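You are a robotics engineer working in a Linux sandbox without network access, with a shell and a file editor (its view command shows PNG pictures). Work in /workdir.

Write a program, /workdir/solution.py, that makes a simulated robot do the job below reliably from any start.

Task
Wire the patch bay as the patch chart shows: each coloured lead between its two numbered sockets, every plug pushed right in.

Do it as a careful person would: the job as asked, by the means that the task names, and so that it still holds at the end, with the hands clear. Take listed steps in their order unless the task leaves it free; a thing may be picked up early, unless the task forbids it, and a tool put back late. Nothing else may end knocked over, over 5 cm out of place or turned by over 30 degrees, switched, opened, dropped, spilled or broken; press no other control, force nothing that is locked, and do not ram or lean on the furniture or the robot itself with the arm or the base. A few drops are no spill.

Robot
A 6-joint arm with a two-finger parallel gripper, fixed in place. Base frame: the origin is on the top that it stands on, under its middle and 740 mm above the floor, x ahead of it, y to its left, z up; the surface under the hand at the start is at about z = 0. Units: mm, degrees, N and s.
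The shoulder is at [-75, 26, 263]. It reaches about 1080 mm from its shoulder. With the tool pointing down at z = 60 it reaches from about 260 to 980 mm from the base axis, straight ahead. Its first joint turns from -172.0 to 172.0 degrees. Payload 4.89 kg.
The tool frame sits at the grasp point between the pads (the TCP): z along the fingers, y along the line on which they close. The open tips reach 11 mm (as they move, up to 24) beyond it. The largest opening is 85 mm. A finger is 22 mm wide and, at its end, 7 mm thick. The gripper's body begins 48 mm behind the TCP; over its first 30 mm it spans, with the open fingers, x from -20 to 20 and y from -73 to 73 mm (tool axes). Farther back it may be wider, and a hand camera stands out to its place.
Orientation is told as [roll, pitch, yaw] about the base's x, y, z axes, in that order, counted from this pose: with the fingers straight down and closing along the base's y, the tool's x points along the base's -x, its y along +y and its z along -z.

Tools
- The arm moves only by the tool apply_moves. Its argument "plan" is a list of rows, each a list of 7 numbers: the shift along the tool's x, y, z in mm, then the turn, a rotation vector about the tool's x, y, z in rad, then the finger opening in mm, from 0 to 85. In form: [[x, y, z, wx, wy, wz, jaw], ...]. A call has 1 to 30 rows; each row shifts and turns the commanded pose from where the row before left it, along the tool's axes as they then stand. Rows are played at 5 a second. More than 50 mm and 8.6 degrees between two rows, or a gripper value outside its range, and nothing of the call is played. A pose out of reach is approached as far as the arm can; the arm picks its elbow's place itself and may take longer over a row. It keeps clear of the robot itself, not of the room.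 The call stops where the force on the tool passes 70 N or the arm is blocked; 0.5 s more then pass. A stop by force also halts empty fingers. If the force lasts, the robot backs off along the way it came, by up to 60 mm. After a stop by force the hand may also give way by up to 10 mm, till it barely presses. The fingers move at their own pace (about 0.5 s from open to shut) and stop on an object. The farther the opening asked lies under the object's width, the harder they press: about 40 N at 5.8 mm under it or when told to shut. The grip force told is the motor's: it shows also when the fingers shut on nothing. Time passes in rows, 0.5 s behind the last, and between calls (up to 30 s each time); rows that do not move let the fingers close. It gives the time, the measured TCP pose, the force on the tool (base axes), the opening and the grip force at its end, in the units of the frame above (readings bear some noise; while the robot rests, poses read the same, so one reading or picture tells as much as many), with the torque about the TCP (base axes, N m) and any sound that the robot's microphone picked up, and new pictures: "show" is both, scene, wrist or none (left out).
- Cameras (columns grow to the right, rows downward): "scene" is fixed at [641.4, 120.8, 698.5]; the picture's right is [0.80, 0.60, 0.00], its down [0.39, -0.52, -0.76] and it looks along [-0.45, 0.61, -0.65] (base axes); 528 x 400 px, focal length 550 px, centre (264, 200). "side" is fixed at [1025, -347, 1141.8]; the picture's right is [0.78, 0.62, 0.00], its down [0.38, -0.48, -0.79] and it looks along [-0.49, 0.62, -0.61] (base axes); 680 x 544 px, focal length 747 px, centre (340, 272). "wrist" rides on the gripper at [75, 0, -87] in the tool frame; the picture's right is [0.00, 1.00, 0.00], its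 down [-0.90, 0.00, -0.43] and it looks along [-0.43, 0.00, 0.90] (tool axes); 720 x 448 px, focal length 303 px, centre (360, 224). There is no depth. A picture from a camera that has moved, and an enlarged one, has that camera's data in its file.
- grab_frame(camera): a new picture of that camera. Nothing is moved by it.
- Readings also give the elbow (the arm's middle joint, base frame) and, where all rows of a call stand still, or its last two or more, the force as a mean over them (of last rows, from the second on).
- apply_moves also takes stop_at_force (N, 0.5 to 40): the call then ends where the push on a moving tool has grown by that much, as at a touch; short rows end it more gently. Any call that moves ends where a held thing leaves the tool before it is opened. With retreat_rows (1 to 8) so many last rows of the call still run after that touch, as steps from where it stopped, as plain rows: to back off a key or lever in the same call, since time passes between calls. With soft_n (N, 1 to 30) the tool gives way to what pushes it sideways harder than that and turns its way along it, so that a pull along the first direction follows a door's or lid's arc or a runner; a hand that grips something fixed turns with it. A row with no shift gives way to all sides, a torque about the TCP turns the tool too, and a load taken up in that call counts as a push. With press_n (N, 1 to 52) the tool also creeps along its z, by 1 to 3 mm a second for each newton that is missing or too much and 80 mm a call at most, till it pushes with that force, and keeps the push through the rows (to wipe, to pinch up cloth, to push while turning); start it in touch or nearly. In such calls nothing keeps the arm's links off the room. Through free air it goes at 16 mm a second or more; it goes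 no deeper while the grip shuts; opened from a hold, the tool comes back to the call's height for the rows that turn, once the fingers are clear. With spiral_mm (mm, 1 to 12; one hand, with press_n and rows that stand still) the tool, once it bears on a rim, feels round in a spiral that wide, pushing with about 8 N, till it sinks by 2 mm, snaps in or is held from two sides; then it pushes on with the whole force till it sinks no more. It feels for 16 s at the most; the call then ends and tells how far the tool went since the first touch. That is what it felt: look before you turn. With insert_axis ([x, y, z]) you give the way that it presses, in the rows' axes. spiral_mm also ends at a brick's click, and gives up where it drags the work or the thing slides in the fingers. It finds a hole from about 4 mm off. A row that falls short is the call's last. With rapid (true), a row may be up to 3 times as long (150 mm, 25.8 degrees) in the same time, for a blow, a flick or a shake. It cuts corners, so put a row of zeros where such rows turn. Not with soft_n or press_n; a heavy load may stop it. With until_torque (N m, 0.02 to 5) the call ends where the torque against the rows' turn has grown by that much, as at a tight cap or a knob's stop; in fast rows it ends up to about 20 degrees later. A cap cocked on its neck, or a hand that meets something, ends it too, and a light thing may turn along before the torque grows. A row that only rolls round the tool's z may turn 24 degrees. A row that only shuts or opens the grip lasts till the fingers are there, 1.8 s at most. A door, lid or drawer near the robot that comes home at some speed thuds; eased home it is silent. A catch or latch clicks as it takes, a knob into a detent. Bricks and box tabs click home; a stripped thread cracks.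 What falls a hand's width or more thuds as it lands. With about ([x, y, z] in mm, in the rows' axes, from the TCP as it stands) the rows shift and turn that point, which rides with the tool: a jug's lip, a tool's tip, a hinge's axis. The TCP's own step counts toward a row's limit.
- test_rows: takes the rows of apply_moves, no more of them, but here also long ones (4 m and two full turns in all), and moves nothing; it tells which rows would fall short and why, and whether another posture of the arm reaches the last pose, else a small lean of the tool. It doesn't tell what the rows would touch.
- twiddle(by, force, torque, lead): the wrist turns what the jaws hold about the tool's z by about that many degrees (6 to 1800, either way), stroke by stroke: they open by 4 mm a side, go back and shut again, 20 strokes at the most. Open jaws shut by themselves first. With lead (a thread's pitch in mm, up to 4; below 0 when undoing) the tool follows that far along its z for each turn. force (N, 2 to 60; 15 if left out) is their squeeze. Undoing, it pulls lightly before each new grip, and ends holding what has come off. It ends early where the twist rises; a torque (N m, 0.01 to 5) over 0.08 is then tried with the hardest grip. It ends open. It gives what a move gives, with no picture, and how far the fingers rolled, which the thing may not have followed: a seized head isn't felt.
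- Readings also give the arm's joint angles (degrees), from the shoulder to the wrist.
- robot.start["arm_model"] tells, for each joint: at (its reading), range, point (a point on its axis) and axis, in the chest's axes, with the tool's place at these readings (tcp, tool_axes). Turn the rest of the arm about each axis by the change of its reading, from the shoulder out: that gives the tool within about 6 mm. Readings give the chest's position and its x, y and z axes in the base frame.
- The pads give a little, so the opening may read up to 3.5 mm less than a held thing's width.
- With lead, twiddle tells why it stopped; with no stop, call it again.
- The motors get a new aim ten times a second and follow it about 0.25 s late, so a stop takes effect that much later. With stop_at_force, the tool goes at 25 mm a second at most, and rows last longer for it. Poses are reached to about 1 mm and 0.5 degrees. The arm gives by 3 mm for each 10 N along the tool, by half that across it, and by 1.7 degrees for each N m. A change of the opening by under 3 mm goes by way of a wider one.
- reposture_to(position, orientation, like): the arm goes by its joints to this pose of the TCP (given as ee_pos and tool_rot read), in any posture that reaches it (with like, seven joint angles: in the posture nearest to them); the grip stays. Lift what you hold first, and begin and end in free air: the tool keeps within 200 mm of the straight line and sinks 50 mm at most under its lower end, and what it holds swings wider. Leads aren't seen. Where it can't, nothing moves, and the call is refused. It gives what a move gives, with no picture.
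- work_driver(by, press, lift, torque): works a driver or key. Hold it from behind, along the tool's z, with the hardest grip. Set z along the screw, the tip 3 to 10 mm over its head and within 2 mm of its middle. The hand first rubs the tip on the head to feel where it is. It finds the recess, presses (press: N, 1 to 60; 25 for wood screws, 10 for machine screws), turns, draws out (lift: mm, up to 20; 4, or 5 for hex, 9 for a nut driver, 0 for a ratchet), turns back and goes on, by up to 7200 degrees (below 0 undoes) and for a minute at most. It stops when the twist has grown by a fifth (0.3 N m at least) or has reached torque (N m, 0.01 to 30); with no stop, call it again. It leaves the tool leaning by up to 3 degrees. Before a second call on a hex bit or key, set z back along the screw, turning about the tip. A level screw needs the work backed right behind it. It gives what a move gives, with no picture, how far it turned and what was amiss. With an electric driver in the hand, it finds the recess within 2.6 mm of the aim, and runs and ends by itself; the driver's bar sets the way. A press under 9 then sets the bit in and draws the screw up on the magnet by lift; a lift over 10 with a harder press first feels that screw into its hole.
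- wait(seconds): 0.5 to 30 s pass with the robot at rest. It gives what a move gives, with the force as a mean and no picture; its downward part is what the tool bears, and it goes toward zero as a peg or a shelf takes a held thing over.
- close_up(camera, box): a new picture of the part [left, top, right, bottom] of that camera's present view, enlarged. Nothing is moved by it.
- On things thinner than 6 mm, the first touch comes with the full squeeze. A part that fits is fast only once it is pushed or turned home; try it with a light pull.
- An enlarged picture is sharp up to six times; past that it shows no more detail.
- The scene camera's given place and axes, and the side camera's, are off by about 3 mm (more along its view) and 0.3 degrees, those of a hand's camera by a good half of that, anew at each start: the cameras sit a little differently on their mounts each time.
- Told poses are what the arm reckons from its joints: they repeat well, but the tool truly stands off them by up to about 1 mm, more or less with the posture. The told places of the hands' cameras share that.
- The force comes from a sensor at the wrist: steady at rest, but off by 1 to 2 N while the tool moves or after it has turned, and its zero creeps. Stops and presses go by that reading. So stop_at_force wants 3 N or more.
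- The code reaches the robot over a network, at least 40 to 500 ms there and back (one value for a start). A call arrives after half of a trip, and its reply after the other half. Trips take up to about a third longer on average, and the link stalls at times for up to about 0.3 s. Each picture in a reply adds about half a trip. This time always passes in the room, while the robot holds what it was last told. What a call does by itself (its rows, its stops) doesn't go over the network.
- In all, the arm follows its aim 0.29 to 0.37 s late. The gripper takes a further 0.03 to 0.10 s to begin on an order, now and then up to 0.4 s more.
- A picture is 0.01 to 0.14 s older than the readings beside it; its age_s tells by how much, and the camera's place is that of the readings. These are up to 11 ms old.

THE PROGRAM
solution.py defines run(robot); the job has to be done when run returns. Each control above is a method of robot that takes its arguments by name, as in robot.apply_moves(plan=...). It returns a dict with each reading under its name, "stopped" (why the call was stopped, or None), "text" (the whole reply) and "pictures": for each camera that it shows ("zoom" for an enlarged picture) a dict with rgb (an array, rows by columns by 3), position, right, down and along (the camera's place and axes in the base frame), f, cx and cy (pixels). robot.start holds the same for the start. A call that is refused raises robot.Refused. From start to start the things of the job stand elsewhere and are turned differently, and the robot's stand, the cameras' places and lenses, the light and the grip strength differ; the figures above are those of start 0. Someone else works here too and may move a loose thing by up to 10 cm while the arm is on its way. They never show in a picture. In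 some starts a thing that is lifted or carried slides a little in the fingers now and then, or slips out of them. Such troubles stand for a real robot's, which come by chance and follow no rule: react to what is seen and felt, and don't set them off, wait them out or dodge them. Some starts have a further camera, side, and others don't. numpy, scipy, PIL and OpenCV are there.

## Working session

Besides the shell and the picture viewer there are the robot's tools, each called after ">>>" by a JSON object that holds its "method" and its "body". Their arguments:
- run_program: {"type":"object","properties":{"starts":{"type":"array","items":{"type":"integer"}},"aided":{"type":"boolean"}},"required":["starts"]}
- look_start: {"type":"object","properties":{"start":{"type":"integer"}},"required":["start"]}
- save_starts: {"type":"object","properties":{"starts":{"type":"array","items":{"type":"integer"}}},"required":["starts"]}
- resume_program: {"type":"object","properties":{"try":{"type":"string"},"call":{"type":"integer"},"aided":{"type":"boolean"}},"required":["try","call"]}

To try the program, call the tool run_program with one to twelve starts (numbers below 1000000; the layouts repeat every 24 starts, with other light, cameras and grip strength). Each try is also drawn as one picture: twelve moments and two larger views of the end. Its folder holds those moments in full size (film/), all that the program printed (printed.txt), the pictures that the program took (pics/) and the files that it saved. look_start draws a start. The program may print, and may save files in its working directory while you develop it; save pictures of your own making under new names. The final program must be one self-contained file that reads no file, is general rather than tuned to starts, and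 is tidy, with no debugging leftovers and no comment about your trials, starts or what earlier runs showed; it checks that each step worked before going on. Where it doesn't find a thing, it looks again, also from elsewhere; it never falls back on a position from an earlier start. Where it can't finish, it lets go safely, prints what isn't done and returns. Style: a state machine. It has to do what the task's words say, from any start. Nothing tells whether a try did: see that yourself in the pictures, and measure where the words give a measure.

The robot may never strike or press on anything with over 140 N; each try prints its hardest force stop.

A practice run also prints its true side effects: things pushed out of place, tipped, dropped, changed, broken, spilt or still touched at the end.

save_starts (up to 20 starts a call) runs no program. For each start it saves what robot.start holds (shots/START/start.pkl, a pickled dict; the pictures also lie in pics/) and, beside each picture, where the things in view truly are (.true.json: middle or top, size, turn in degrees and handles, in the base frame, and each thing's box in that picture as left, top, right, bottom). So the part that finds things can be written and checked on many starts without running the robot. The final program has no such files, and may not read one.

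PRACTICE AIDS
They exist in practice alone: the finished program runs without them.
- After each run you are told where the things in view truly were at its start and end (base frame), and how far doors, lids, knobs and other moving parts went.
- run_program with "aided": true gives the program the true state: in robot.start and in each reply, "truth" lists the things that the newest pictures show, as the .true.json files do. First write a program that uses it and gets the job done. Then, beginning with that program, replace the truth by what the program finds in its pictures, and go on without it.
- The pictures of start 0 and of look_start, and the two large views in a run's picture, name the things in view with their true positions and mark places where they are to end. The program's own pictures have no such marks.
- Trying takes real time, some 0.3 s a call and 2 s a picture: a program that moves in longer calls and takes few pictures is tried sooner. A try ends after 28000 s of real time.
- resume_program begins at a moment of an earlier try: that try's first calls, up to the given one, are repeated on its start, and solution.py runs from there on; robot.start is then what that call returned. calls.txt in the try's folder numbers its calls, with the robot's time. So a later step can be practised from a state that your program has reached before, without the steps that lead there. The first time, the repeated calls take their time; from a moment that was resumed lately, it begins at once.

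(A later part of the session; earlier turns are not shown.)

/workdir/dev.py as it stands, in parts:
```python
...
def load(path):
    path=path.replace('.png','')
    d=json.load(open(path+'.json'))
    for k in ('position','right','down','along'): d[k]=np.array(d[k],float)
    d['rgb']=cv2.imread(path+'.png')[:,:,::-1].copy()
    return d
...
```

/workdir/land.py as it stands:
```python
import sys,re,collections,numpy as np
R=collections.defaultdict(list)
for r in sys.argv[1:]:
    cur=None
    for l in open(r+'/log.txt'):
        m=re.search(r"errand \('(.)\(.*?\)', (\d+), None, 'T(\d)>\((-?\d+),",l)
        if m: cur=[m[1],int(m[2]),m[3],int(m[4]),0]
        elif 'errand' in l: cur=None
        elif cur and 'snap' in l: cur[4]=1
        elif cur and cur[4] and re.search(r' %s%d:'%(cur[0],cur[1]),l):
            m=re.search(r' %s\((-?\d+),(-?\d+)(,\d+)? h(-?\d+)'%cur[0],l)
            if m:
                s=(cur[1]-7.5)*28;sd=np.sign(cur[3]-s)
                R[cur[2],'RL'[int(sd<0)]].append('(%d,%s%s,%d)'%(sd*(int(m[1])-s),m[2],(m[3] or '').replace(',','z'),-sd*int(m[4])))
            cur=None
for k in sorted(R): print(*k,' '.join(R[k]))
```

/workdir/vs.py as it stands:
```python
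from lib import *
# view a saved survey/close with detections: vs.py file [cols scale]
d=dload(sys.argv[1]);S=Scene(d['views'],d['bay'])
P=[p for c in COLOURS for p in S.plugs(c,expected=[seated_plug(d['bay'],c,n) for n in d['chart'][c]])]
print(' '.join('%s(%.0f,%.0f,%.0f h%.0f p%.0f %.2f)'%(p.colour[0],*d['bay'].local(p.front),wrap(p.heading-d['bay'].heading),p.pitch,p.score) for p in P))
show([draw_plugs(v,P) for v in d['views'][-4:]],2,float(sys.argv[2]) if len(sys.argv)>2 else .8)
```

>>> {"method": "run_program", "body": {"starts": [6,7,8,9,10,11,12,13,14,15,16,17]}}

```text
start 6: the program ran to its end; ended at 752 s after 457 calls; force stops 0; side effects: none; picture: runs/016_start6/film.png
truly, at the start (base frame, mm): green patch lead middle [299.0, -211.0, 3.0]; green patch plug middle [267.0, -105.0, 7.0], turned 6.0 degrees; green patch plug middle [308.0, -100.0, 7.0], turned 6.0 degrees; red patch lead middle [415.0, -220.0, 3.0]; red patch plug middle [363.0, -122.0, 7.0], turned 17.0 degrees; red patch plug middle [404.0, -109.0, 7.0], turned 17.0 degrees; white patch lead middle [487.0, -197.0, 3.0]; white patch plug middle [458.0, -90.0, 7.0], turned 4.0 degrees; white patch plug middle [500.0, -86.0, 7.0], turned 4.0 degrees; yellow patch lead middle [660.0, -208.0, 3.0]; yellow patch plug middle [639.0, -99.0, 7.0], turned 0.0 degrees; yellow patch plug middle [681.0, -99.0, 7.0], turned 0.0 degrees; orange patch lead middle [868.0, -112.0, 3.0]; orange patch plug middle [813.0, -16.0, 7.0], turned 19.0 degrees; orange patch plug middle [853.0, -2.0, 7.0], turned 19.0 degrees; blue patch lead middle [787.0, -297.0, 3.0]
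truly, at the end (base frame, mm): green patch lead middle [567.0, -139.0, 17.0]; green patch plug middle [538.0, -31.0, 30.0], turned 0.0 degrees; green patch plug middle [594.0, -31.0, 30.0], turned -1.0 degrees; red patch lead middle [427.0, -137.0, 16.0]; red patch plug middle [370.0, -32.0, 30.0], turned 0.0 degrees; red patch plug middle [482.0, -32.0, 30.0], turned 0.0 degrees; white patch lead middle [708.0, -138.0, 17.0]; white patch plug middle [678.0, -31.0, 30.0], turned 0.0 degrees; white patch plug middle [734.0, -31.0, 30.0], turned 0.0 degrees; yellow patch lead middle [468.0, -139.0, 21.0]; yellow patch plug middle [426.0, -32.0, 30.0], turned 0.0 degrees; yellow patch plug middle [510.0, -31.0, 30.0], turned 0.0 degrees; orange patch lead middle [595.0, -139.0, 19.0]; orange patch plug middle [566.0, -31.0, 30.0], turned 0.0 degrees; orange patch plug middle [622.0, -31.0, 30.0], turned 0.0 degrees; blue patch lead middle [428.0, -140.0, 18.0]
All leads are plugged in as the chart shows.

start 7: the program ran to its end; ended at 814 s after 488 calls; force stops 0; side effects: none; picture: runs/016_start7/film.png
truly, at the start (base frame, mm): green patch lead middle [269.0, -225.0, 3.0]; green patch plug middle [288.0, -115.0, 7.0], turned -20.0 degrees; green patch plug middle [327.0, -130.0, 7.0], turned -20.0 degrees; red patch lead middle [458.0, -215.0, 3.0]; red patch plug middle [410.0, -115.0, 7.0], turned 15.0 degrees; red patch plug middle [451.0, -104.0, 7.0], turned 15.0 degrees; white patch lead middle [545.0, -237.0, 3.0]; white patch plug middle [516.0, -130.0, 7.0], turned 4.0 degrees; white patch plug middle [558.0, -127.0, 7.0], turned 4.0 degrees; yellow patch lead middle [665.0, -231.0, 5.0]; yellow patch plug middle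 [646.0, -119.0, 7.0], turned 0.0 degrees; yellow patch plug middle [686.0, -124.0, 7.0], turned 0.0 degrees; orange patch lead middle [715.0, -233.0, 5.0]; orange patch plug middle [736.0, -128.0, 7.0], turned -22.0 degrees; orange patch plug middle [762.0, -132.0, 7.0], turned -15.0 degrees; blue patch lead middle [818.0, -251.0, 3.0]
truly, at the end (base frame, mm): green patch lead middle [588.0, -128.0, 23.0]; green patch plug middle [558.0, -19.0, 30.0], turned 1.0 degrees; green patch plug middle [614.0, -19.0, 30.0], turned 1.0 degrees; red patch lead middle [448.0, -128.0, 16.0]; red patch plug middle [391.0, -24.0, 30.0], turned 2.0 degrees; red patch plug middle [502.0, -21.0, 30.0], turned 2.0 degrees; white patch lead middle [730.0, -123.0, 16.0]; white patch plug middle [698.0, -17.0, 30.0], turned 1.0 degrees; white patch plug middle [754.0, -15.0, 30.0], turned 2.0 degrees; yellow patch lead middle [491.0, -129.0, 17.0]; yellow patch plug middle [446.0, -23.0, 30.0], turned 2.0 degrees; yellow patch plug middle [530.0, -20.0, 30.0], turned 1.0 degrees; orange patch lead middle [628.0, -101.0, 21.0]; orange patch plug middle [643.0, -17.0, 30.0], turned 1.0 degrees; orange patch plug middle [586.0, -19.0, 30.0], turned -179.0 degrees; blue patch lead middle [449.0, -131.0, 20.0]
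All leads are plugged in as the chart shows.

start 8: the program ran to its end; ended at 764 s after 457 calls; force stops 0; side effects: none; picture: runs/016_start8/film.png
truly, at the start (base frame, mm): green patch lead middle [277.0, -227.0, 3.0]; green patch plug middle [308.0, -120.0, 7.0], turned -27.0 degrees; green patch plug middle [345.0, -140.0, 7.0], turned -27.0 degrees; red patch lead middle [451.0, -210.0, 3.0]; red patch plug middle [408.0, -108.0, 7.0], turned 12.0 degrees; red patch plug middle [449.0, -99.0, 7.0], turned 12.0 degrees; white patch lead middle [549.0, -292.0, 3.0]; white patch plug middle [532.0, -182.0, 7.0], turned -2.0 degrees; white patch plug middle [574.0, -183.0, 7.0], turned -2.0 degrees; yellow patch lead middle [602.0, -205.0, 3.0]; yellow patch plug middle [594.0, -94.0, 7.0], turned -9.0 degrees; yellow patch plug middle [635.0, -100.0, 7.0], turned -9.0 degrees; orange patch lead middle [716.0, -226.0, 3.0]; orange patch plug middle [737.0, -117.0, 7.0], turned -22.0 degrees; orange patch plug middle [776.0, -132.0, 7.0], turned -22.0 degrees; blue patch lead middle [886.0, -221.0, 3.0]
truly, at the end (base frame, mm): green patch lead middle [636.0, -139.0, 17.0]; green patch plug middle [602.0, -33.0, 30.0], turned 3.0 degrees; green patch plug middle [658.0, -30.0, 30.0], turned 3.0 degrees; red patch lead middle [496.0, -145.0, 20.0]; red patch plug middle [434.0, -42.0, 30.0], turned 3.0 degrees; red patch plug middle [546.0, -36.0, 30.0], turned 3.0 degrees; white patch lead middle [775.0, -131.0, 17.0]; white patch plug middle [742.0, -25.0, 30.0], turned 3.0 degrees; white patch plug middle [798.0, -23.0, 30.0], turned 3.0 degrees; yellow patch lead middle [539.0, -143.0, 16.0]; yellow patch plug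 middle [490.0, -39.0, 30.0], turned 3.0 degrees; yellow patch plug middle [574.0, -34.0, 30.0], turned 3.0 degrees; orange patch lead middle [664.0, -137.0, 16.0]; orange patch plug middle [630.0, -32.0, 30.0], turned 2.0 degrees; orange patch plug middle [686.0, -29.0, 30.0], turned 4.0 degrees; blue patch lead middle [494.0, -148.0, 22.0]
All leads are plugged in as the chart shows.

start 9: the program ran to its end; ended at 756 s after 457 calls; force stops 0; side effects: none; picture: runs/016_start9/film.png
truly, at the start (base frame, mm): green patch lead middle [278.0, 436.0, 3.0]; green patch plug middle [168.0, 424.0, 7.0], turned 85.0 degrees; green patch plug middle [171.0, 466.0, 7.0], turned 85.0 degrees; red patch lead middle [237.0, 531.0, 3.0]; red patch plug middle [129.0, 506.0, 7.0], turned 92.0 degrees; red patch plug middle [127.0, 548.0, 7.0], turned 92.0 degrees; white patch lead middle [239.0, 661.0, 3.0]; white patch plug middle [132.0, 631.0, 7.0], turned 95.0 degrees; white patch plug middle [128.0, 673.0, 7.0], turned 95.0 degrees; yellow patch lead middle [231.0, 752.0, 3.0]; yellow patch plug middle [122.0, 735.0, 7.0], turned 88.0 degrees; yellow patch plug middle [123.0, 777.0, 7.0], turned 88.0 degrees; orange patch lead middle [266.0, 869.0, 3.0]; orange patch plug middle [159.0, 840.0, 7.0], turned 94.0 degrees; orange patch plug middle [156.0, 882.0, 7.0], turned 94.0 degrees; blue patch lead middle [178.0, 910.0, 3.0]
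truly, at the end (base frame, mm): green patch lead middle [171.0, 662.0, 20.0]; green patch plug middle [62.0, 640.0, 30.0], turned 88.0 degrees; green patch plug middle [64.0, 696.0, 30.0], turned 88.0 degrees; red patch lead middle [163.0, 524.0, 16.0]; red patch plug middle [56.0, 472.0, 30.0], turned 88.0 degrees; red patch plug middle [60.0, 584.0, 30.0], turned 88.0 degrees; white patch lead middle [175.0, 806.0, 16.0]; white patch plug middle [67.0, 780.0, 30.0], turned 88.0 degrees; white patch plug middle [68.0, 836.0, 30.0], turned 88.0 degrees; yellow patch lead middle [166.0, 565.0, 18.0]; yellow patch plug middle [58.0, 528.0, 30.0], turned 88.0 degrees; yellow patch plug middle [61.0, 612.0, 30.0], turned 88.0 degrees; orange patch lead middle [172.0, 693.0, 16.0]; orange patch plug middle [63.0, 668.0, 30.0], turned 87.0 degrees; orange patch plug middle [65.0, 724.0, 30.0], turned 89.0 degrees; blue patch lead middle [163.0, 544.0, 22.0]
All leads are plugged in as the chart shows.

start 10: the program ran to its end; ended at 1828 s after 739 calls; force stops 0; side effects: none; picture: runs/016_start10/film.png
truly, at the start (base frame, mm): green patch lead middle [317.0, -204.0, 3.0]; green patch plug middle [298.0, -95.0, 7.0], turned -1.0 degrees; green patch plug middle [340.0, -95.0, 7.0], turned -1.0 degrees; red patch lead middle [476.0, -189.0, 3.0]; red patch plug middle [415.0, -97.0, 7.0], turned 23.0 degrees; red patch plug middle [453.0, -80.0, 7.0], turned 23.0 degrees; white patch lead middle [528.0, -225.0, 5.0]; white patch plug middle [520.0, -115.0, 7.0], turned -5.0 degrees; white patch plug middle [560.0, -119.0, 7.0], turned -7.0 degrees; yellow patch lead middle [630.0, -188.0, 3.0]; yellow patch plug middle [611.0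, -79.0, 7.0], turned -1.0 degrees; yellow patch plug middle [653.0, -80.0, 7.0], turned -1.0 degrees; orange patch lead middle [779.0, -244.0, 3.0]; orange patch plug middle [715.0, -153.0, 7.0], turned 24.0 degrees; orange patch plug middle [754.0, -136.0, 7.0], turned 24.0 degrees; blue patch lead middle [795.0, -191.0, 5.0]
truly, at the end (base frame, mm): green patch lead middle [315.0, -204.0, 3.0]; green patch plug middle [298.0, -95.0, 7.0], turned -1.0 degrees; green patch plug middle [340.0, -95.0, 7.0], turned -5.0 degrees; red patch lead middle [466.0, -128.0, 16.0]; red patch plug middle [411.0, -22.0, 30.0], turned -1.0 degrees; red patch plug middle [523.0, -24.0, 30.0], turned -1.0 degrees; white patch lead middle [746.0, -135.0, 16.0]; white patch plug middle [719.0, -28.0, 30.0], turned -1.0 degrees; white patch plug middle [775.0, -29.0, 30.0], turned -1.0 degrees; yellow patch lead middle [507.0, -131.0, 18.0]; yellow patch plug middle [467.0, -23.0, 30.0], turned -1.0 degrees; yellow patch plug middle [551.0, -25.0, 30.0], turned -1.0 degrees; orange patch lead middle [776.0, -128.0, 16.0]; orange patch plug middle [702.0, -221.0, 7.0], turned -24.0 degrees; orange patch plug middle [796.0, -239.0, 7.0], turned -4.0 degrees; blue patch lead middle [465.0, -131.0, 19.0]
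Stopped: could not dev limit. Not plugged in: orange 8, orange 10, green 7, green 9.

start 11: the program ran to its end; ended at 788 s after 456 calls; force stops 0; side effects: none; picture: runs/016_start11/film.png
truly, at the start (base frame, mm): green patch lead middle [191.0, 321.0, 3.0]; green patch plug middle [85.0, 355.0, 7.0], turned 61.0 degrees; green patch plug middle [105.0, 391.0, 7.0], turned 61.0 degrees; red patch lead middle [323.0, 557.0, 3.0]; red patch plug middle [214.0, 534.0, 7.0], turned 91.0 degrees; red patch plug middle [214.0, 576.0, 7.0], turned 91.0 degrees; white patch lead middle [292.0, 671.0, 3.0]; white patch plug middle [189.0, 629.0, 7.0], turned 101.0 degrees; white patch plug middle [180.0, 671.0, 7.0], turned 101.0 degrees; yellow patch lead middle [227.0, 731.0, 3.0]; yellow patch plug middle [116.0, 723.0, 7.0], turned 83.0 degrees; yellow patch plug middle [121.0, 765.0, 7.0], turned 83.0 degrees; orange patch lead middle [260.0, 803.0, 3.0]; orange patch plug middle [150.0, 819.0, 7.0], turned 71.0 degrees; orange patch plug middle [164.0, 859.0, 7.0], turned 71.0 degrees; blue patch lead middle [234.0, 929.0, 3.0]
truly, at the end (base frame, mm): green patch lead middle [148.0, 670.0, 19.0]; green patch plug middle [37.0, 656.0, 30.0], turned 83.0 degrees; green patch plug middle [44.0, 712.0, 30.0], turned 84.0 degrees; red patch lead middle [129.0, 533.0, 18.0]; red patch plug middle [18.0, 489.0, 30.0], turned 83.0 degrees; red patch plug middle [31.0, 601.0, 30.0], turned 84.0 degrees; white patch lead middle [164.0, 810.0, 17.0]; white patch plug middle [54.0, 795.0, 30.0], turned 83.0 degrees; white patch plug middle [61.0, 851.0, 30.0], turned 83.0 degrees; yellow patch lead middle [135.0, 574.0, 16.0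]; yellow patch plug middle [24.0, 545.0, 30.0], turned 83.0 degrees; yellow patch plug middle [34.0, 628.0, 30.0], turned 84.0 degrees; orange patch lead middle [151.0, 700.0, 16.0]; orange patch plug middle [41.0, 684.0, 30.0], turned 83.0 degrees; orange patch plug middle [47.0, 740.0, 30.0], turned 83.0 degrees; blue patch lead middle [132.0, 530.0, 20.0]
All leads are plugged in as the chart shows.

start 12: the program ran to its end; ended at 769 s after 456 calls; force stops 0; side effects: none; picture: runs/016_start12/film.png
truly, at the start (base frame, mm): green patch lead middle [348.0, -262.0, 3.0]; green patch plug middle [318.0, -155.0, 7.0], turned 5.0 degrees; green patch plug middle [360.0, -151.0, 7.0], turned 5.0 degrees; red patch lead middle [453.0, -223.0, 3.0]; red patch plug middle [424.0, -116.0, 7.0], turned 4.0 degrees; red patch plug middle [466.0, -113.0, 7.0], turned 4.0 degrees; white patch lead middle [570.0, -249.0, 3.0]; white patch plug middle [532.0, -143.0, 7.0], turned 11.0 degrees; white patch plug middle [574.0, -140.0, 7.0], turned 9.0 degrees; yellow patch lead middle [622.0, -290.0, 5.0]; yellow patch plug middle [627.0, -180.0, 7.0], turned -14.0 degrees; yellow patch plug middle [668.0, -187.0, 7.0], turned -16.0 degrees; orange patch lead middle [701.0, -209.0, 3.0]; orange patch plug middle [726.0, -100.0, 7.0], turned -24.0 degrees; orange patch plug middle [765.0, -118.0, 7.0], turned -24.0 degrees; blue patch lead middle [961.0, -197.0, 3.0]
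truly, at the end (base frame, mm): green patch lead middle [559.0, -140.0, 18.0]; green patch plug middle [538.0, -30.0, 30.0], turned -4.0 degrees; green patch plug middle [594.0, -34.0, 30.0], turned -4.0 degrees; red patch lead middle [420.0, -128.0, 16.0]; red patch plug middle [371.0, -20.0, 30.0], turned -3.0 degrees; red patch plug middle [482.0, -27.0, 30.0], turned -3.0 degrees; white patch lead middle [697.0, -147.0, 16.0]; white patch plug middle [678.0, -39.0, 30.0], turned -4.0 degrees; white patch plug middle [734.0, -42.0, 30.0], turned -3.0 degrees; yellow patch lead middle [460.0, -132.0, 17.0]; yellow patch plug middle [426.0, -23.0, 30.0], turned -4.0 degrees; yellow patch plug middle [510.0, -28.0, 30.0], turned -3.0 degrees; orange patch lead middle [588.0, -141.0, 17.0]; orange patch plug middle [566.0, -32.0, 30.0], turned -4.0 degrees; orange patch plug middle [622.0, -35.0, 30.0], turned -3.0 degrees; blue patch lead middle [419.0, -131.0, 19.0]
All leads are plugged in as the chart shows.

start 13: the program ran to its end; ended at 844 s after 477 calls; force stops 0; side effects: none; picture: runs/016_start13/film.png
truly, at the start (base frame, mm): green patch lead middle [129.0, 349.0, 3.0]; green patch plug middle [22.0, 320.0, 7.0], turned 94.0 degrees; green patch plug middle [19.0, 362.0, 7.0], turned 94.0 degrees; red patch lead middle [247.0, 453.0, 3.0]; red patch plug middle [136.0, 451.0, 7.0], turned 80.0 degrees; red patch plug middle [143.0, 493.0, 7.0], turned 80.0 degrees; white patch lead middle [284.0, 606.0, 3.0]; white patch plug middle [183.0, 560.0, 7.0], turned 104.0 degrees; white patch plug middle [173.0, 600.0, 7.0], turned 104.0 degrees; yellow patch lead middle [275.0, 745.0, 3.0]; yellow patch plug middle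 [183.0, 682.0, 7.0], turned 113.0 degrees; yellow patch plug middle [167.0, 721.0, 7.0], turned 113.0 degrees; orange patch lead middle [255.0, 813.0, 3.0]; orange patch plug middle [148.0, 782.0, 7.0], turned 95.0 degrees; orange patch plug middle [145.0, 824.0, 7.0], turned 95.0 degrees; blue patch lead middle [238.0, 923.0, 3.0]
truly, at the end (base frame, mm): green patch lead middle [168.0, 678.0, 19.0]; green patch plug middle [61.0, 650.0, 30.0], turned 91.0 degrees; green patch plug middle [60.0, 706.0, 30.0], turned 91.0 degrees; red patch lead middle [168.0, 540.0, 16.0]; red patch plug middle [65.0, 482.0, 30.0], turned 91.0 degrees; red patch plug middle [62.0, 594.0, 30.0], turned 92.0 degrees; white patch lead middle [165.0, 820.0, 16.0]; white patch plug middle [58.0, 790.0, 30.0], turned 91.0 degrees; white patch plug middle [57.0, 846.0, 30.0], turned 91.0 degrees; yellow patch lead middle [169.0, 580.0, 17.0]; yellow patch plug middle [63.0, 537.0, 30.0], turned 91.0 degrees; yellow patch plug middle [61.0, 621.0, 30.0], turned 91.0 degrees; orange patch lead middle [167.0, 709.0, 17.0]; orange patch plug middle [60.0, 677.0, 30.0], turned 91.0 degrees; orange patch plug middle [59.0, 734.0, 30.0], turned 91.0 degrees; blue patch lead middle [171.0, 539.0, 19.0]
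All leads are plugged in as the chart shows.

start 14: the program ran to its end; ended at 1025 s after 558 calls; force stops 0; side effects: none; picture: runs/016_start14/film.png
truly, at the start (base frame, mm): green patch lead middle [254.0, 312.0, 3.0]; green patch plug middle [143.0, 305.0, 7.0], turned 83.0 degrees; green patch plug middle [149.0, 346.0, 7.0], turned 83.0 degrees; red patch lead middle [324.0, 470.0, 3.0]; red patch plug middle [217.0, 440.0, 7.0], turned 95.0 degrees; red patch plug middle [213.0, 482.0, 7.0], turned 95.0 degrees; white patch lead middle [266.0, 557.0, 5.0]; white patch plug middle [157.0, 532.0, 7.0], turned 94.0 degrees; white patch plug middle [157.0, 574.0, 7.0], turned 92.0 degrees; yellow patch lead middle [242.0, 604.0, 5.0]; yellow patch plug middle [135.0, 623.0, 7.0], turned 69.0 degrees; yellow patch plug middle [141.0, 653.0, 7.0], turned 73.0 degrees; orange patch lead middle [235.0, 682.0, 3.0]; orange patch plug middle [126.0, 704.0, 7.0], turned 68.0 degrees; orange patch plug middle [142.0, 743.0, 7.0], turned 68.0 degrees; blue patch lead middle [269.0, 824.0, 3.0]
truly, at the end (base frame, mm): green patch lead middle [254.0, 311.0, 3.0]; green patch plug middle [143.0, 305.0, 7.0], turned 83.0 degrees; green patch plug middle [149.0, 346.0, 7.0], turned 82.0 degrees; red patch lead middle [164.0, 432.0, 16.0]; red patch plug middle [64.0, 368.0, 30.0], turned 96.0 degrees; red patch plug middle [54.0, 479.0, 30.0], turned 96.0 degrees; white patch lead middle [144.0, 758.0, 10.0]; white patch plug middle [30.0, 730.0, 30.0], turned 95.0 degrees; white patch plug middle [55.0, 736.0, 7.0], turned 126.0 degrees; yellow patch lead middle [162.0, 474.0, 17.0]; yellow patch plug middle [59.0, 423.0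, 30.0], turned 95.0 degrees; yellow patch plug middle [51.0, 507.0, 30.0], turned 95.0 degrees; orange patch lead middle [150.0, 601.0, 17.0]; orange patch plug middle [46.0, 563.0, 30.0], turned 95.0 degrees; orange patch plug middle [41.0, 618.0, 30.0], turned 95.0 degrees; blue patch lead middle [167.0, 433.0, 19.0]
Stopped: could not dev limit. Not plugged in: green 7, green 9, white 12.

start 15: the program ran to its end; ended at 812 s after 483 calls; force stops 0; side effects: none; picture: runs/016_start15/film.png
truly, at the start (base frame, mm): green patch lead middle [123.0, 245.0, 3.0]; green patch plug middle [12.0, 249.0, 7.0], turned 77.0 degrees; green patch plug middle [21.0, 290.0, 7.0], turned 77.0 degrees; red patch lead middle [241.0, 402.0, 3.0]; red patch plug middle [131.0, 415.0, 7.0], turned 72.0 degrees; red patch plug middle [143.0, 455.0, 7.0], turned 72.0 degrees; white patch lead middle [292.0, 580.0, 5.0]; white patch plug middle [225.0, 489.0, 7.0], turned 130.0 degrees; white patch plug middle [176.0, 557.0, 7.0], turned 110.0 degrees; yellow patch lead middle [288.0, 615.0, 5.0]; yellow patch plug middle [175.0, 617.0, 7.0], turned 81.0 degrees; yellow patch plug middle [186.0, 648.0, 7.0], turned 84.0 degrees; orange patch lead middle [331.0, 703.0, 3.0]; orange patch plug middle [221.0, 688.0, 7.0], turned 87.0 degrees; orange patch plug middle [223.0, 730.0, 7.0], turned 87.0 degrees; blue patch lead middle [239.0, 773.0, 3.0]
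truly, at the end (base frame, mm): green patch lead middle [168.0, 603.0, 18.0]; green patch plug middle [62.0, 566.0, 30.0], turned 95.0 degrees; green patch plug middle [58.0, 622.0, 30.0], turned 95.0 degrees; red patch lead middle [176.0, 461.0, 17.0]; red patch plug middle [76.0, 399.0, 30.0], turned 95.0 degrees; red patch plug middle [67.0, 510.0, 30.0], turned 94.0 degrees; white patch lead middle [156.0, 742.0, 16.0]; white patch plug middle [51.0, 706.0, 30.0], turned 95.0 degrees; white patch plug middle [47.0, 762.0, 30.0], turned 95.0 degrees; yellow patch lead middle [164.0, 510.0, 21.0]; yellow patch plug middle [64.0, 538.0, 30.0], turned -87.0 degrees; yellow patch plug middle [71.0, 455.0, 30.0], turned -85.0 degrees; orange patch lead middle [165.0, 630.0, 16.0]; orange patch plug middle [60.0, 594.0, 30.0], turned 94.0 degrees; orange patch plug middle [55.0, 650.0, 30.0], turned 95.0 degrees; blue patch lead middle [179.0, 463.0, 22.0]
All leads are plugged in as the chart shows.

start 16: the program ran to its end; ended at 915 s after 513 calls; force stops 0; side effects: none; picture: runs/016_start16/film.png
truly, at the start (base frame, mm): green patch lead middle [258.0, 479.0, 5.0]; green patch plug middle [160.0, 422.0, 7.0], turned 111.0 degrees; green patch plug middle [150.0, 460.0, 7.0], turned 111.0 degrees; red patch lead middle [271.0, 528.0, 5.0]; red patch plug middle [161.0, 522.0, 7.0], turned 82.0 degrees; red patch plug middle [165.0, 563.0, 7.0], turned 81.0 degrees; white patch lead middle [276.0, 616.0, 3.0]; white patch plug middle [165.0, 626.0, 7.0], turned 74.0 degrees; white patch plug middle [176.0, 666.0, 7.0], turned 74.0 degrees; yellow patch lead middle [287.0, 750.0, 3.0]; yellow patch plug middle [176.0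, 741.0, 7.0], turned 84.0 degrees; yellow patch plug middle [180.0, 782.0, 7.0], turned 84.0 degrees; orange patch lead middle [278.0, 844.0, 3.0]; orange patch plug middle [168.0, 831.0, 7.0], turned 86.0 degrees; orange patch plug middle [171.0, 873.0, 7.0], turned 86.0 degrees; blue patch lead middle [274.0, 905.0, 3.0]
truly, at the end (base frame, mm): green patch lead middle [154.0, 769.0, 22.0]; green patch plug middle [43.0, 782.0, 30.0], turned -82.0 degrees; green patch plug middle [51.0, 726.0, 30.0], turned -82.0 degrees; red patch lead middle [171.0, 630.0, 17.0]; red patch plug middle [75.0, 560.0, 30.0], turned 98.0 degrees; red patch plug middle [59.0, 671.0, 30.0], turned 98.0 degrees; white patch lead middle [133.0, 909.0, 16.0]; white patch plug middle [31.0, 865.0, 30.0], turned 98.0 degrees; white patch plug middle [23.0, 920.0, 30.0], turned 98.0 degrees; yellow patch lead middle [167.0, 672.0, 16.0]; yellow patch plug middle [67.0, 615.0, 30.0], turned 98.0 degrees; yellow patch plug middle [55.0, 698.0, 30.0], turned 98.0 degrees; orange patch lead middle [149.0, 794.0, 16.0]; orange patch plug middle [47.0, 754.0, 30.0], turned 97.0 degrees; orange patch plug middle [39.0, 810.0, 30.0], turned 99.0 degrees; blue patch lead middle [174.0, 630.0, 19.0]
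All leads are plugged in as the chart shows.

start 17: the program ran to its end; ended at 860 s after 489 calls; force stops 0; side effects: none; picture: runs/016_start17/film.png
truly, at the start (base frame, mm): green patch lead middle [273.0, 364.0, 3.0]; green patch plug middle [170.0, 404.0, 7.0], turned 58.0 degrees; green patch plug middle [192.0, 440.0, 7.0], turned 58.0 degrees; red patch lead middle [278.0, 490.0, 3.0]; red patch plug middle [170.0, 517.0, 7.0], turned 65.0 degrees; red patch plug middle [188.0, 555.0, 7.0], turned 65.0 degrees; white patch lead middle [278.0, 649.0, 3.0]; white patch plug middle [175.0, 609.0, 7.0], turned 100.0 degrees; white patch plug middle [167.0, 650.0, 7.0], turned 100.0 degrees; yellow patch lead middle [276.0, 719.0, 3.0]; yellow patch plug middle [165.0, 709.0, 7.0], turned 84.0 degrees; yellow patch plug middle [169.0, 751.0, 7.0], turned 84.0 degrees; orange patch lead middle [278.0, 840.0, 3.0]; orange patch plug middle [178.0, 793.0, 7.0], turned 104.0 degrees; orange patch plug middle [167.0, 834.0, 7.0], turned 104.0 degrees; blue patch lead middle [124.0, 929.0, 3.0]
truly, at the end (base frame, mm): green patch lead middle [155.0, 676.0, 18.0]; green patch plug middle [50.0, 640.0, 30.0], turned 95.0 degrees; green patch plug middle [45.0, 696.0, 30.0], turned 95.0 degrees; red patch lead middle [164.0, 536.0, 17.0]; red patch plug middle [64.0, 473.0, 30.0], turned 95.0 degrees; red patch plug middle [54.0, 585.0, 30.0], turned 96.0 degrees; white patch lead middle [143.0, 817.0, 17.0]; white patch plug middle [38.0, 780.0, 30.0], turned 95.0 degrees; white patch plug middle [34.0, 835.0, 30.0], turned 95.0 degrees; yellow patch lead middle [163.0, 578.0, 16.0]; yellow patch plug middle [59.0, 528.0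, 30.0], turned 94.0 degrees; yellow patch plug middle [53.0, 612.0, 30.0], turned 95.0 degrees; orange patch lead middle [152.0, 705.0, 16.0]; orange patch plug middle [47.0, 668.0, 30.0], turned 94.0 degrees; orange patch plug middle [43.0, 724.0, 30.0], turned 95.0 degrees; blue patch lead middle [167.0, 536.0, 20.0]
All leads are plugged in as the chart shows.
```

```bash
cd /workdir && Q=1 N=22 python3 lg.py runs/016* ; python3 land.py runs/016*
```

```text
== runs/016_start10
 FB
c26 o(122,126 h25) shift(102,161 h25) d005
w14 T0; w12; r1 T4; r5; y3 T4; y6; b2 T4; b4; c336 o(90,207 h102) 8 T4>(149,208 h-92) d039 ! heard thud ! stop: stopped in row 11: the held thing left the tool; t ! put back 0.0 stopped in row 11: the held thing left the 
c358 o(146,212,10 h150) shift(181,212 h150) d041
c379 o(182,216 h156) 8 T4>(149,208 h-92) d043 ! put back 14.3 stopped in row 17: the force on the tool c
c403 o(184,216 h158) 8 T4>(149,208 h-92) d045 ! put back 14.3 stopped in row 16: the force on the tool c
c427 o(186,217 h159) 8 T4>(149,208 h-92) d047 ! put back 14.3 stopped in row 15: the force on the tool c
c451 o(189,223 h169) 8 T4>(149,208 h-92) d049 ! put back 14.0 stopped in row 16: the force on the tool c
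c475 o(191,223 h172) 8 T4>(149,208 h-92) d051 ! put back 14.3 stopped in row 15: the force on the tool c
c499 o(192,223 h171) 8 T4>(149,208 h-92) d053 ! put back 14.3 stopped in row 16: the force on the tool c
c523 o(194,222 h173) 8 T4>(149,208 h-92) d055 ! put back 14.3 stopped in row 16: the force on the tool c
c547 o(195,222 h172) 8 T4>(149,208 h-92) d057 ! put back 14.3 stopped in row 14: the force on the tool c
c571 o(196,222 h173) 8 T4>(149,208 h-92) d059 ! put back 14.0 stopped in row 16: the force on the tool c
c595 o(197,222 h173) 8 T4>(149,208 h-92) d061 ! put back 14.3 stopped in row 14: the force on the tool c
== runs/016_start11
 FB
y6 T1; c64 y(-162,90 h46 p-4) 3 d009 pit3 snap
o8 T3; o10; w12 T0; w14; g7 T4; g9; r1 T4; c349 r(-45,168 h-70) 5 d041 G2.2 pit-2 snap
c384 b(285,52 h-14) 2 T4>(-19,208 h-92) d045(6,-4) pit-6 snap
b4; c456 END t=942 cpu=75
== runs/016_start12
 FB
r1 T4; r5; y3 T4; y6; o8 T3; o10; w12 T0; w14; b2 T4; b4; g7 T4; g9; c456 END t=960 cpu=77
== runs/016_start13
 FB
c26 y(14,124 h22) shift(-21,124 h22) d005
o8 T3; o10; w12 T0; w14; r1 T4; r5; c261 y(-21,125 h22) 3 T4>(9,208 h-92) d031 pit2 snap
c298 y(11,183 h-78) 6 d035 half [0.2 -11.6 -0.3] [3.7 4.8 -3.2]  snap
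g7 T4; g9; b2 T4; b4; c477 END t=1020 cpu=89
== runs/016_start14
 FB
c26 w(-26,108 h-2) shift(-26,143 h-2) d005
r1 T4; r5; c119 y(68,97 h-22) 3 T4>(9,208 h-92) d015 G0.3 half [0.4 -11.4 -0.6] [2.5 5.8 -3.6]  snap
y6; b2 T4; b4; o8 T3; o10; w14 T0; c372 w(-398,43 h-13 0.61) 12 d043 NOGRASP
c378 w(-398,43 h-13 0.61) shift(108,35 h13) d044 NOGRASP
c384 w(-398,43 h-13 0.61) shift(108,35 h13) d045 G23.6(14,8) short13.22
c402 w(-413,70,37 h-100 0.67) 12 d047
c414 w(-417,69,32 h-103 p5 0.65) shift(108,35 h13) d049
c426 w(-391,84,68 h-96 p5 0.71) 12 d051
c438 w(-413,71,37 h-99 p6 0.67) shift(108,35 h13) d053
c450 w(196,54,13 h-154 p13 0.61) 12 d055
c462 w(197,55,14 h-153 p12 0.64) 12 d057
c474 w(190,55,20 h-167 p26 0.68) shift(180,11,-2 h-167 p26 0.68) d059
c486 w(-398,46,21 h8 p-5 0.62) 12 d061
== runs/016_start15
 FB
w14 T0; c64 w(80,70 h33 p-5) 12 d009 G2.9(-9,0)
c70 w(80,70 h33 p-5) shift(108,35 h13) d010 G0.3
w12; r5 T0; r1; c197 y(74,138,10 h-80) 3 T4>(9,208 h-92) d024 G1.5 short2.17 pit4 snap
c234 y(-42,117,10 h-99) 6 d028(-9,0) pit2 snap
b2 T4; b4; o8 T4; o10; c411 g(-326,-75 h-23 p4 0.74) 7 T4>(121,208 h-92) d048 G0.4(-3,8) pit4 snap
g9; c483 END t=1024 cpu=91
== runs/016_start16
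 FB
c26 b(165,141 h-28) shift(110,176 h-28) d005 G0.5
c47 w(-90,116 h-24) 14 T0>(108,35 h13) d007 half [-1.3 -0.1 3.7] [-0.2 2.3 -0.8]  snap
w12; y3 T4; y6; r1 T4; r5; o8 T0; o10; c346 b(120,129 h-15) shift(100,129 h-15) d041 G0.6 W7.3
c367 b(100,129 h-14) 2 T4>(-19,208 h-92) d043 half [-0.3 -11.8 -0.4] [-4.6 4.3 -1.9]  P13.6 P12.7 snap
b4; c441 g(-312,62 h30) 7 T4>(121,208 h-92) d051 G1.4 short3.49 pit2 snap
c478 g(133,195 h-91 p-3) 9 d055 pit5 snap
c513 END t=1139 cpu=98
== runs/016_start17
 FB
r1 T4; r5; y3 T4; c135 y(-28,216,11 h-90) 6 d017 G0.9 pit12 snap
c169 o(127,141 h9) 8 T4>(149,208 h-92) d021 ! put back 14.5 None
o8 T4; o10; w14 T0; w12; g7 T4; g9; b2 T4; b4; c489 END t=1009 cpu=87
== runs/016_start6
 FB
w12 T0; c63 w(237,58 h-31) 14 d009 half [0.7 -11.7 -0.5] [3.8 4.9 -2.9]  snap
g9 T0; g7; r1 T4; r5; b2 T4; b4; c313 y(86,68 h-2) 3 T4>(9,208 h-92) d037 pit3 snap
y6; o8 T4; o10; c457 END t=930 cpu=71
== runs/016_start7
 FB
r1 T4; c63 r(-85,185 h-69) 5 d009 pit-3 snap
c98 y(71,102 h-1) 3 T3>(24,165 h-77) d013 pit3 snap
c136 y(30,166 h-75) 6 d017 pit-4 snap
c171 w(-19,108 h-0) 14 T0>(108,35 h13) d021 half [0.1 -12.5 -0.4] [3.6 3.7 -4.7]  snap
w12; b2 T4; b4; c315 o(105,206,10 h-21 p6) 8 T4>(149,208 h-92) d037 G0.9 pit-4 snap
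c353 o(-79,48 h51 p-4) 10 d041 G7.0 ENC
c359 o(-79,48 h51 p-4) shift(-121,208 h92) d042 G1.2 W3.2
c381 o(-129,185 h58 p-9) 10 d044 G0.8(-9,0) pit5 snap
c417 g(-285,90 h-22) 7 T4>(121,208 h-92) d048(3,6) pit-3 snap
g9; c488 END t=993 cpu=85
== runs/016_start8
 FB
o8 T4; o10; w12 T0; w14; y3 T4; y6; r1 T4; r5; b2 T4; b4; c384 g(-311,73 h-28 p-3) 7 T4>(121,208 h-92) d045 pit-3 snap
g9; c457 END t=949 cpu=75
== runs/016_start9
 FB
r1 T4; r5; c99 y(83,57 h-0) 3 T3>(24,165 h-77) d013 pit2 snap
y6; w14 T1; w12; c242 b(271,-3 h-32) 2 T3>(-4,165 h-77) d029 G0.7 short2.99 snap
b4; o10 T0; o8; c386 g(-226,114 h-3) 7 T4>(121,208 h-92) d045 pit3 snap
g9; c457 END t=947 cpu=77
0 L (81,32,15) (580,43,-13) (102,70,33) (115,72,38) (82,37,18) (97,51,25) (70,31,11) (104,57,27) (55,30,0)
0 R (44,30,-3) (31,28,-20) (58,30,4) (74,58,-2) (111,58,31) (88,41,20)
1 L (120,90,46) (123,90,47)
3 R (144,180,82) (150,165,76) (154,151,70) (156,158,75) (156,166,75) (104,186,82) (181,129,80)
4 R (141,208,95) (140,200,91) (149,196,91) (137,181,82) (137,168,70) (135,206,93) (138,167,78) (105,203,83) (137,208,95) (142,196,91) (143,208,95) (137,183,78) (134,182,79) (146,207,95) (128,206z10,83) (141,198,89) (138,208,94) (84,117z10,99) (142,222,100) (135,183,79) (145,204,94) (137,206,94) (147,205,93) (141,200z10,91) (147,195,91) (104,199,79) (98,216z11,90) (148,204,93) (147,188,88) (137,194,89) (141,164,77) (150,225,102) (147,202,92) (148,225z10,101) (97,185,69) (136,204,93) (-93,48,-51) (141,196,90) (139,175,82) (123,176,75) (139,179,83) (136,204,93) (140,199,92) (140,171,80) (136,181,81)
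```

```bash
cd /workdir && python3 vs.py runs/016_start14/d042_survey.pkl 1.0 && cp tmp/a.png tmp/b.png && python3 vs.py runs/016_start10/d044_survey.pkl 1.0; sed -n '/call=336/,/call=427/p' runs/016_start10/log.txt | cut -c1-220
```

```text
r(-70,1,30 h-0 p0 0.92) r(-183,-0,30 h1 p1 0.69) o(69,-0,30 h0 p-0 0.93) o(13,0,30 h1 p0 0.91) y(-126,1,31 h-1 p2 0.85) y(-42,0,30 h-1 p0 0.85) g(-251,73,7 h-13 p-1 0.81) g(-210,82,7 h-16 p1 0.74) b(-99,0,30 h1 p1 0.91) b(-155,-0,30 h-1 p2 0.87) w(181,0,31 h-0 p-6 0.74) w(188,51,18 h-171 p26 0.62)
r(-70,1,30 h0 p0 0.92) r(-183,-0,30 h1 p-1 0.77) o(104,174,8 h137 p-7 0.99) o(184,216,8 h158 p1 0.99) y(-127,1,31 h-0 p1 0.86) y(-42,0,30 h-1 p-2 0.80) g(-294,75,7 h-1 p1 0.86) g(-252,75,6 h-5 p-0 0.84) b(-99,1,31 h-0 p1 0.94) b(-155,1,32 h1 p3 0.91) w(123,3,39 h4 p13 0.91) w(181,1,31 h0 p1 0.90)
CHOOSE t=754 cpu=75 call=336
  plan o4.0 g1.4
  errand ('o(90,207 h102)', 8, None, 'T4>(149,208 h-92)')
INSPECT t=755 cpu=76 call=336
  saved d039_close
  plug o(91,207 h101)
PLAN_GRIP t=769 cpu=77 call=343
  grasp 0.0 0 cost 0.26 open 25.0 [-17.5  -0.   17.5   0. ] 4185 
TAKE t=771 cpu=78 call=343
  down short 0.49 None [-0.4 -0.9  0.8]
  width 14.3
LIFT t=777 cpu=78 call=347
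  !!! heard thud
  !!! stop:  stopped in row 11: the held thing left the tool; the commanded pose is now the measured one [1.6, 1.0, 4.5]
PUT_BACK t=794 cpu=78 call=350
  !!! put back 0.0 stopped in row 11: the held thing left the tool; the command
RELEASE t=794 cpu=78 call=350
SURVEY t=796 cpu=78 call=352
  track 0.99 [0.2 0.1 0. ] -0.04
  saved d040_survey
   r1:0.0 r5:-0.0 o(146,212,10 h150) o(90,174,10 h140 p-7) y3:0.0 y6:0.0 g(-295,75 h0) g(-252,75 h-4) b2:0.0 b4:0.0 w12:-0.0 w14:-0.0 
CHOOSE t=807 cpu=79 call=358
  plan o10.2 g1.5
  errand ('o(146,212,10 h150)', None, 'shift(181,212 h150)', None)
INSPECT t=809 cpu=81 call=358
  saved d041_close
  plug o(148,211 h151)
PLAN_GRIP t=821 cpu=82 call=364
  grasp 0.0 0 cost 0.03 open 25.0 [-17.5   0.   17.5   0. ] 3931 
TAKE t=821 cpu=83 call=364
  down short 0.59 None [0.2 0.3 1.2]
  width 14.3
SHIFT t=828 cpu=83 call=368
RELEASE t=840 cpu=83 call=370
SURVEY t=844 cpu=83 call=373
  track 1.0 [ 0.1 -0.2  0. ] 0.05
  saved d042_survey
   r1:-0.0 r5:-0.0 o(182,216 h156) o(102,172 h137 p-9) y3:-0.0 y6:-0.0 g(-294,75 h-1) g(-252,74 h-4) b2:-0.0 b4:-0.0 w12:0.0 w14:0.0 
CHOOSE t=856 cpu=84 call=379
  plan o4.2 g1.4
  errand ('o(182,216 h156)', 8, None, 'T4>(149,208 h-92)')
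INSPECT t=858 cpu=87 call=379
  saved d043_close
  plug o(183,215 h156)
PLAN_GRIP t=869 cpu=88 call=385
  grasp 0.0 0 cost 0.03 open 25.0 [-17.5   0.   17.5   0. ] 3954 
TAKE t=869 cpu=88 call=385
  down short 0.79 None [ 0.9 -0.3  1.2]
  width 14.3
LIFT t=875 cpu=88 call=389
PUT_BACK t=893 cpu=88 call=392
  !!! put back 14.3 stopped in row 17: the force on the tool changed by as much 
RELEASE t=902 cpu=88 call=394
SURVEY t=904 cpu=88 call=397
  track 0.98 [-0.2 -0.   0. ] -0.0
  saved d044_survey
   r1:-0.0 r5:-0.0 o(104,174 h137 p-8) o(184,216 h158) y3:-0.0 y6:-0.0 g(-294,75 h-1) g(-252,74 h-4) b2:-0.0 b4:-0.0 w12:0.0 w14:0.0 
CHOOSE t=913 cpu=90 call=403
  plan o4.2 g1.4
  errand ('o(184,216 h158)', 8, None, 'T4>(149,208 h-92)')
INSPECT t=916 cpu=92 call=403
  saved d045_close
  plug o(186,216 h158)
PLAN_GRIP t=926 cpu=92 call=409
  grasp 0.0 0 cost 0.03 open 25.0 [-17.5   0.   17.5   0. ] 3923 
TAKE t=926 cpu=93 call=409
  down short 0.39 None [1.2 0.3 0. ]
  width 14.3
LIFT t=931 cpu=93 call=413
PUT_BACK t=949 cpu=93 call=416
  !!! put back 14.3 stopped in row 16: the force on the tool changed by as much 
RELEASE t=958 cpu=93 call=418
SURVEY t=962 cpu=93 call=421
  track 1.0 [0.1 0.  0. ] -0.01
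  saved d046_survey
   r1:-0.0 r5:-0.0 o(186,217 h159) o(104,175 h138 p-6) y3:-0.0 y6:-0.0 g(-294,75 h-1) g(-252,75 h-5) b2:-0.0 b4:-0.0 w12:0.0 w14:0.0 
CHOOSE t=971 cpu=95 call=427
```

View /workdir/tmp/b.png

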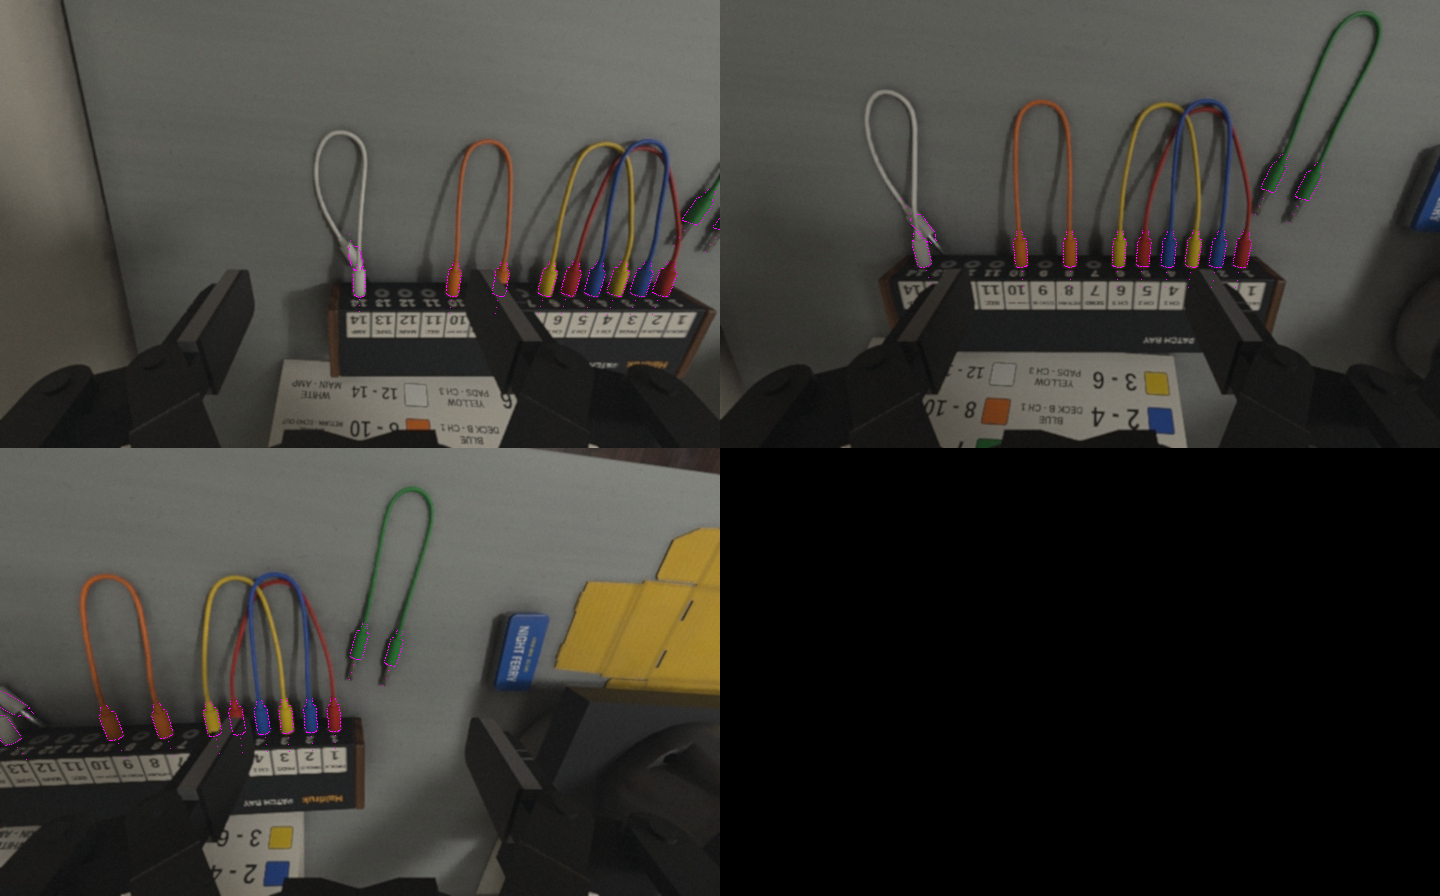

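View /workdir/tmp/a.png

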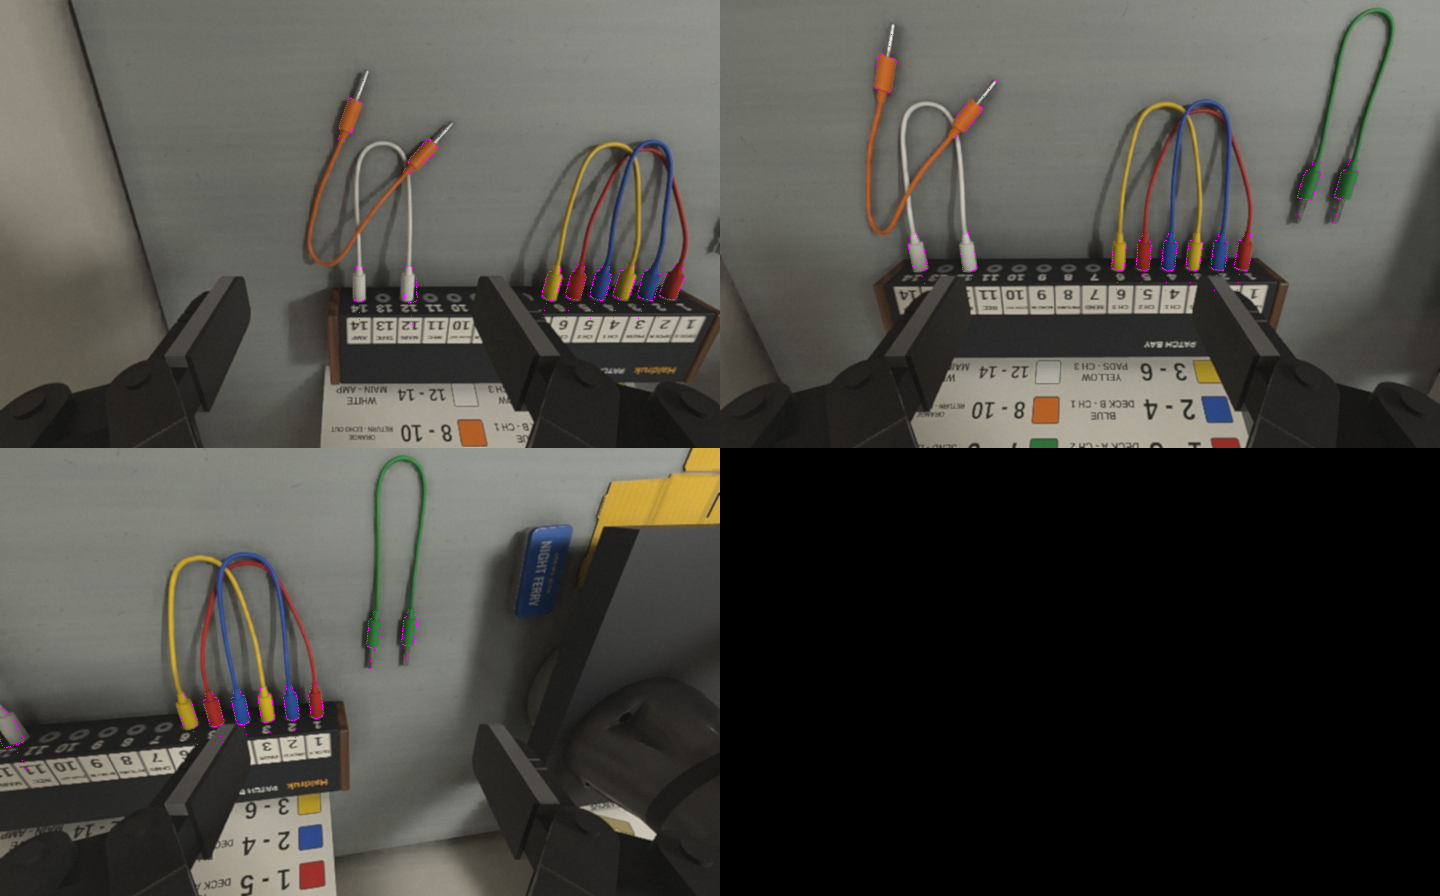

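```bash
cd /workdir && sed -n '386,396p' runs/016_start10/calls.txt | cut -c1-250; ls runs/016_start10/film; python3 vs.py runs/016_start10/d045_close.pkl 1.0; python3 -c "
import pickle
s=pickle.load(open('shots/10/start.pkl','rb'));print(s['arm_model']['range'],s['joint angles'],s['tool_rot'],s['ee_pos'])"
```

```text
386 848.2 s apply_moves
387 850.4 s apply_moves
388 853.3 s apply_moves
389 854.9 s apply_moves
390 859.1 s apply_moves
391 861.3 s apply_moves
392 870.2 s apply_moves
393 875.2 s apply_moves
394 878.4 s apply_moves
395 879.9 s apply_moves
396 881.7 s apply_moves
00_0s.png
01_47s.png
02_111s.png
03_163s.png
04_269s.png
05_430s.png
06_658s.png
07_859s.png
08_1072s.png
09_1255s.png
10_1547s.png
11_1828s.png
o(186,216,7 h158 p-1 1.00) o(106,173,7 h137 p-8 0.98)
[[-170.0, 170.0], [-95.0, 112.0], [0.0, 0.0], [2.0, 164.0], [-66.0, 273.0], [-170.0, 170.0], [-175.0, 175.0]] [-47.2, -9.3, 0.0, 115.3, 106.1, 90.1, -47.2] [-0.2, 0.0, 0.0] [435.2, -209.4, 332.7]
```

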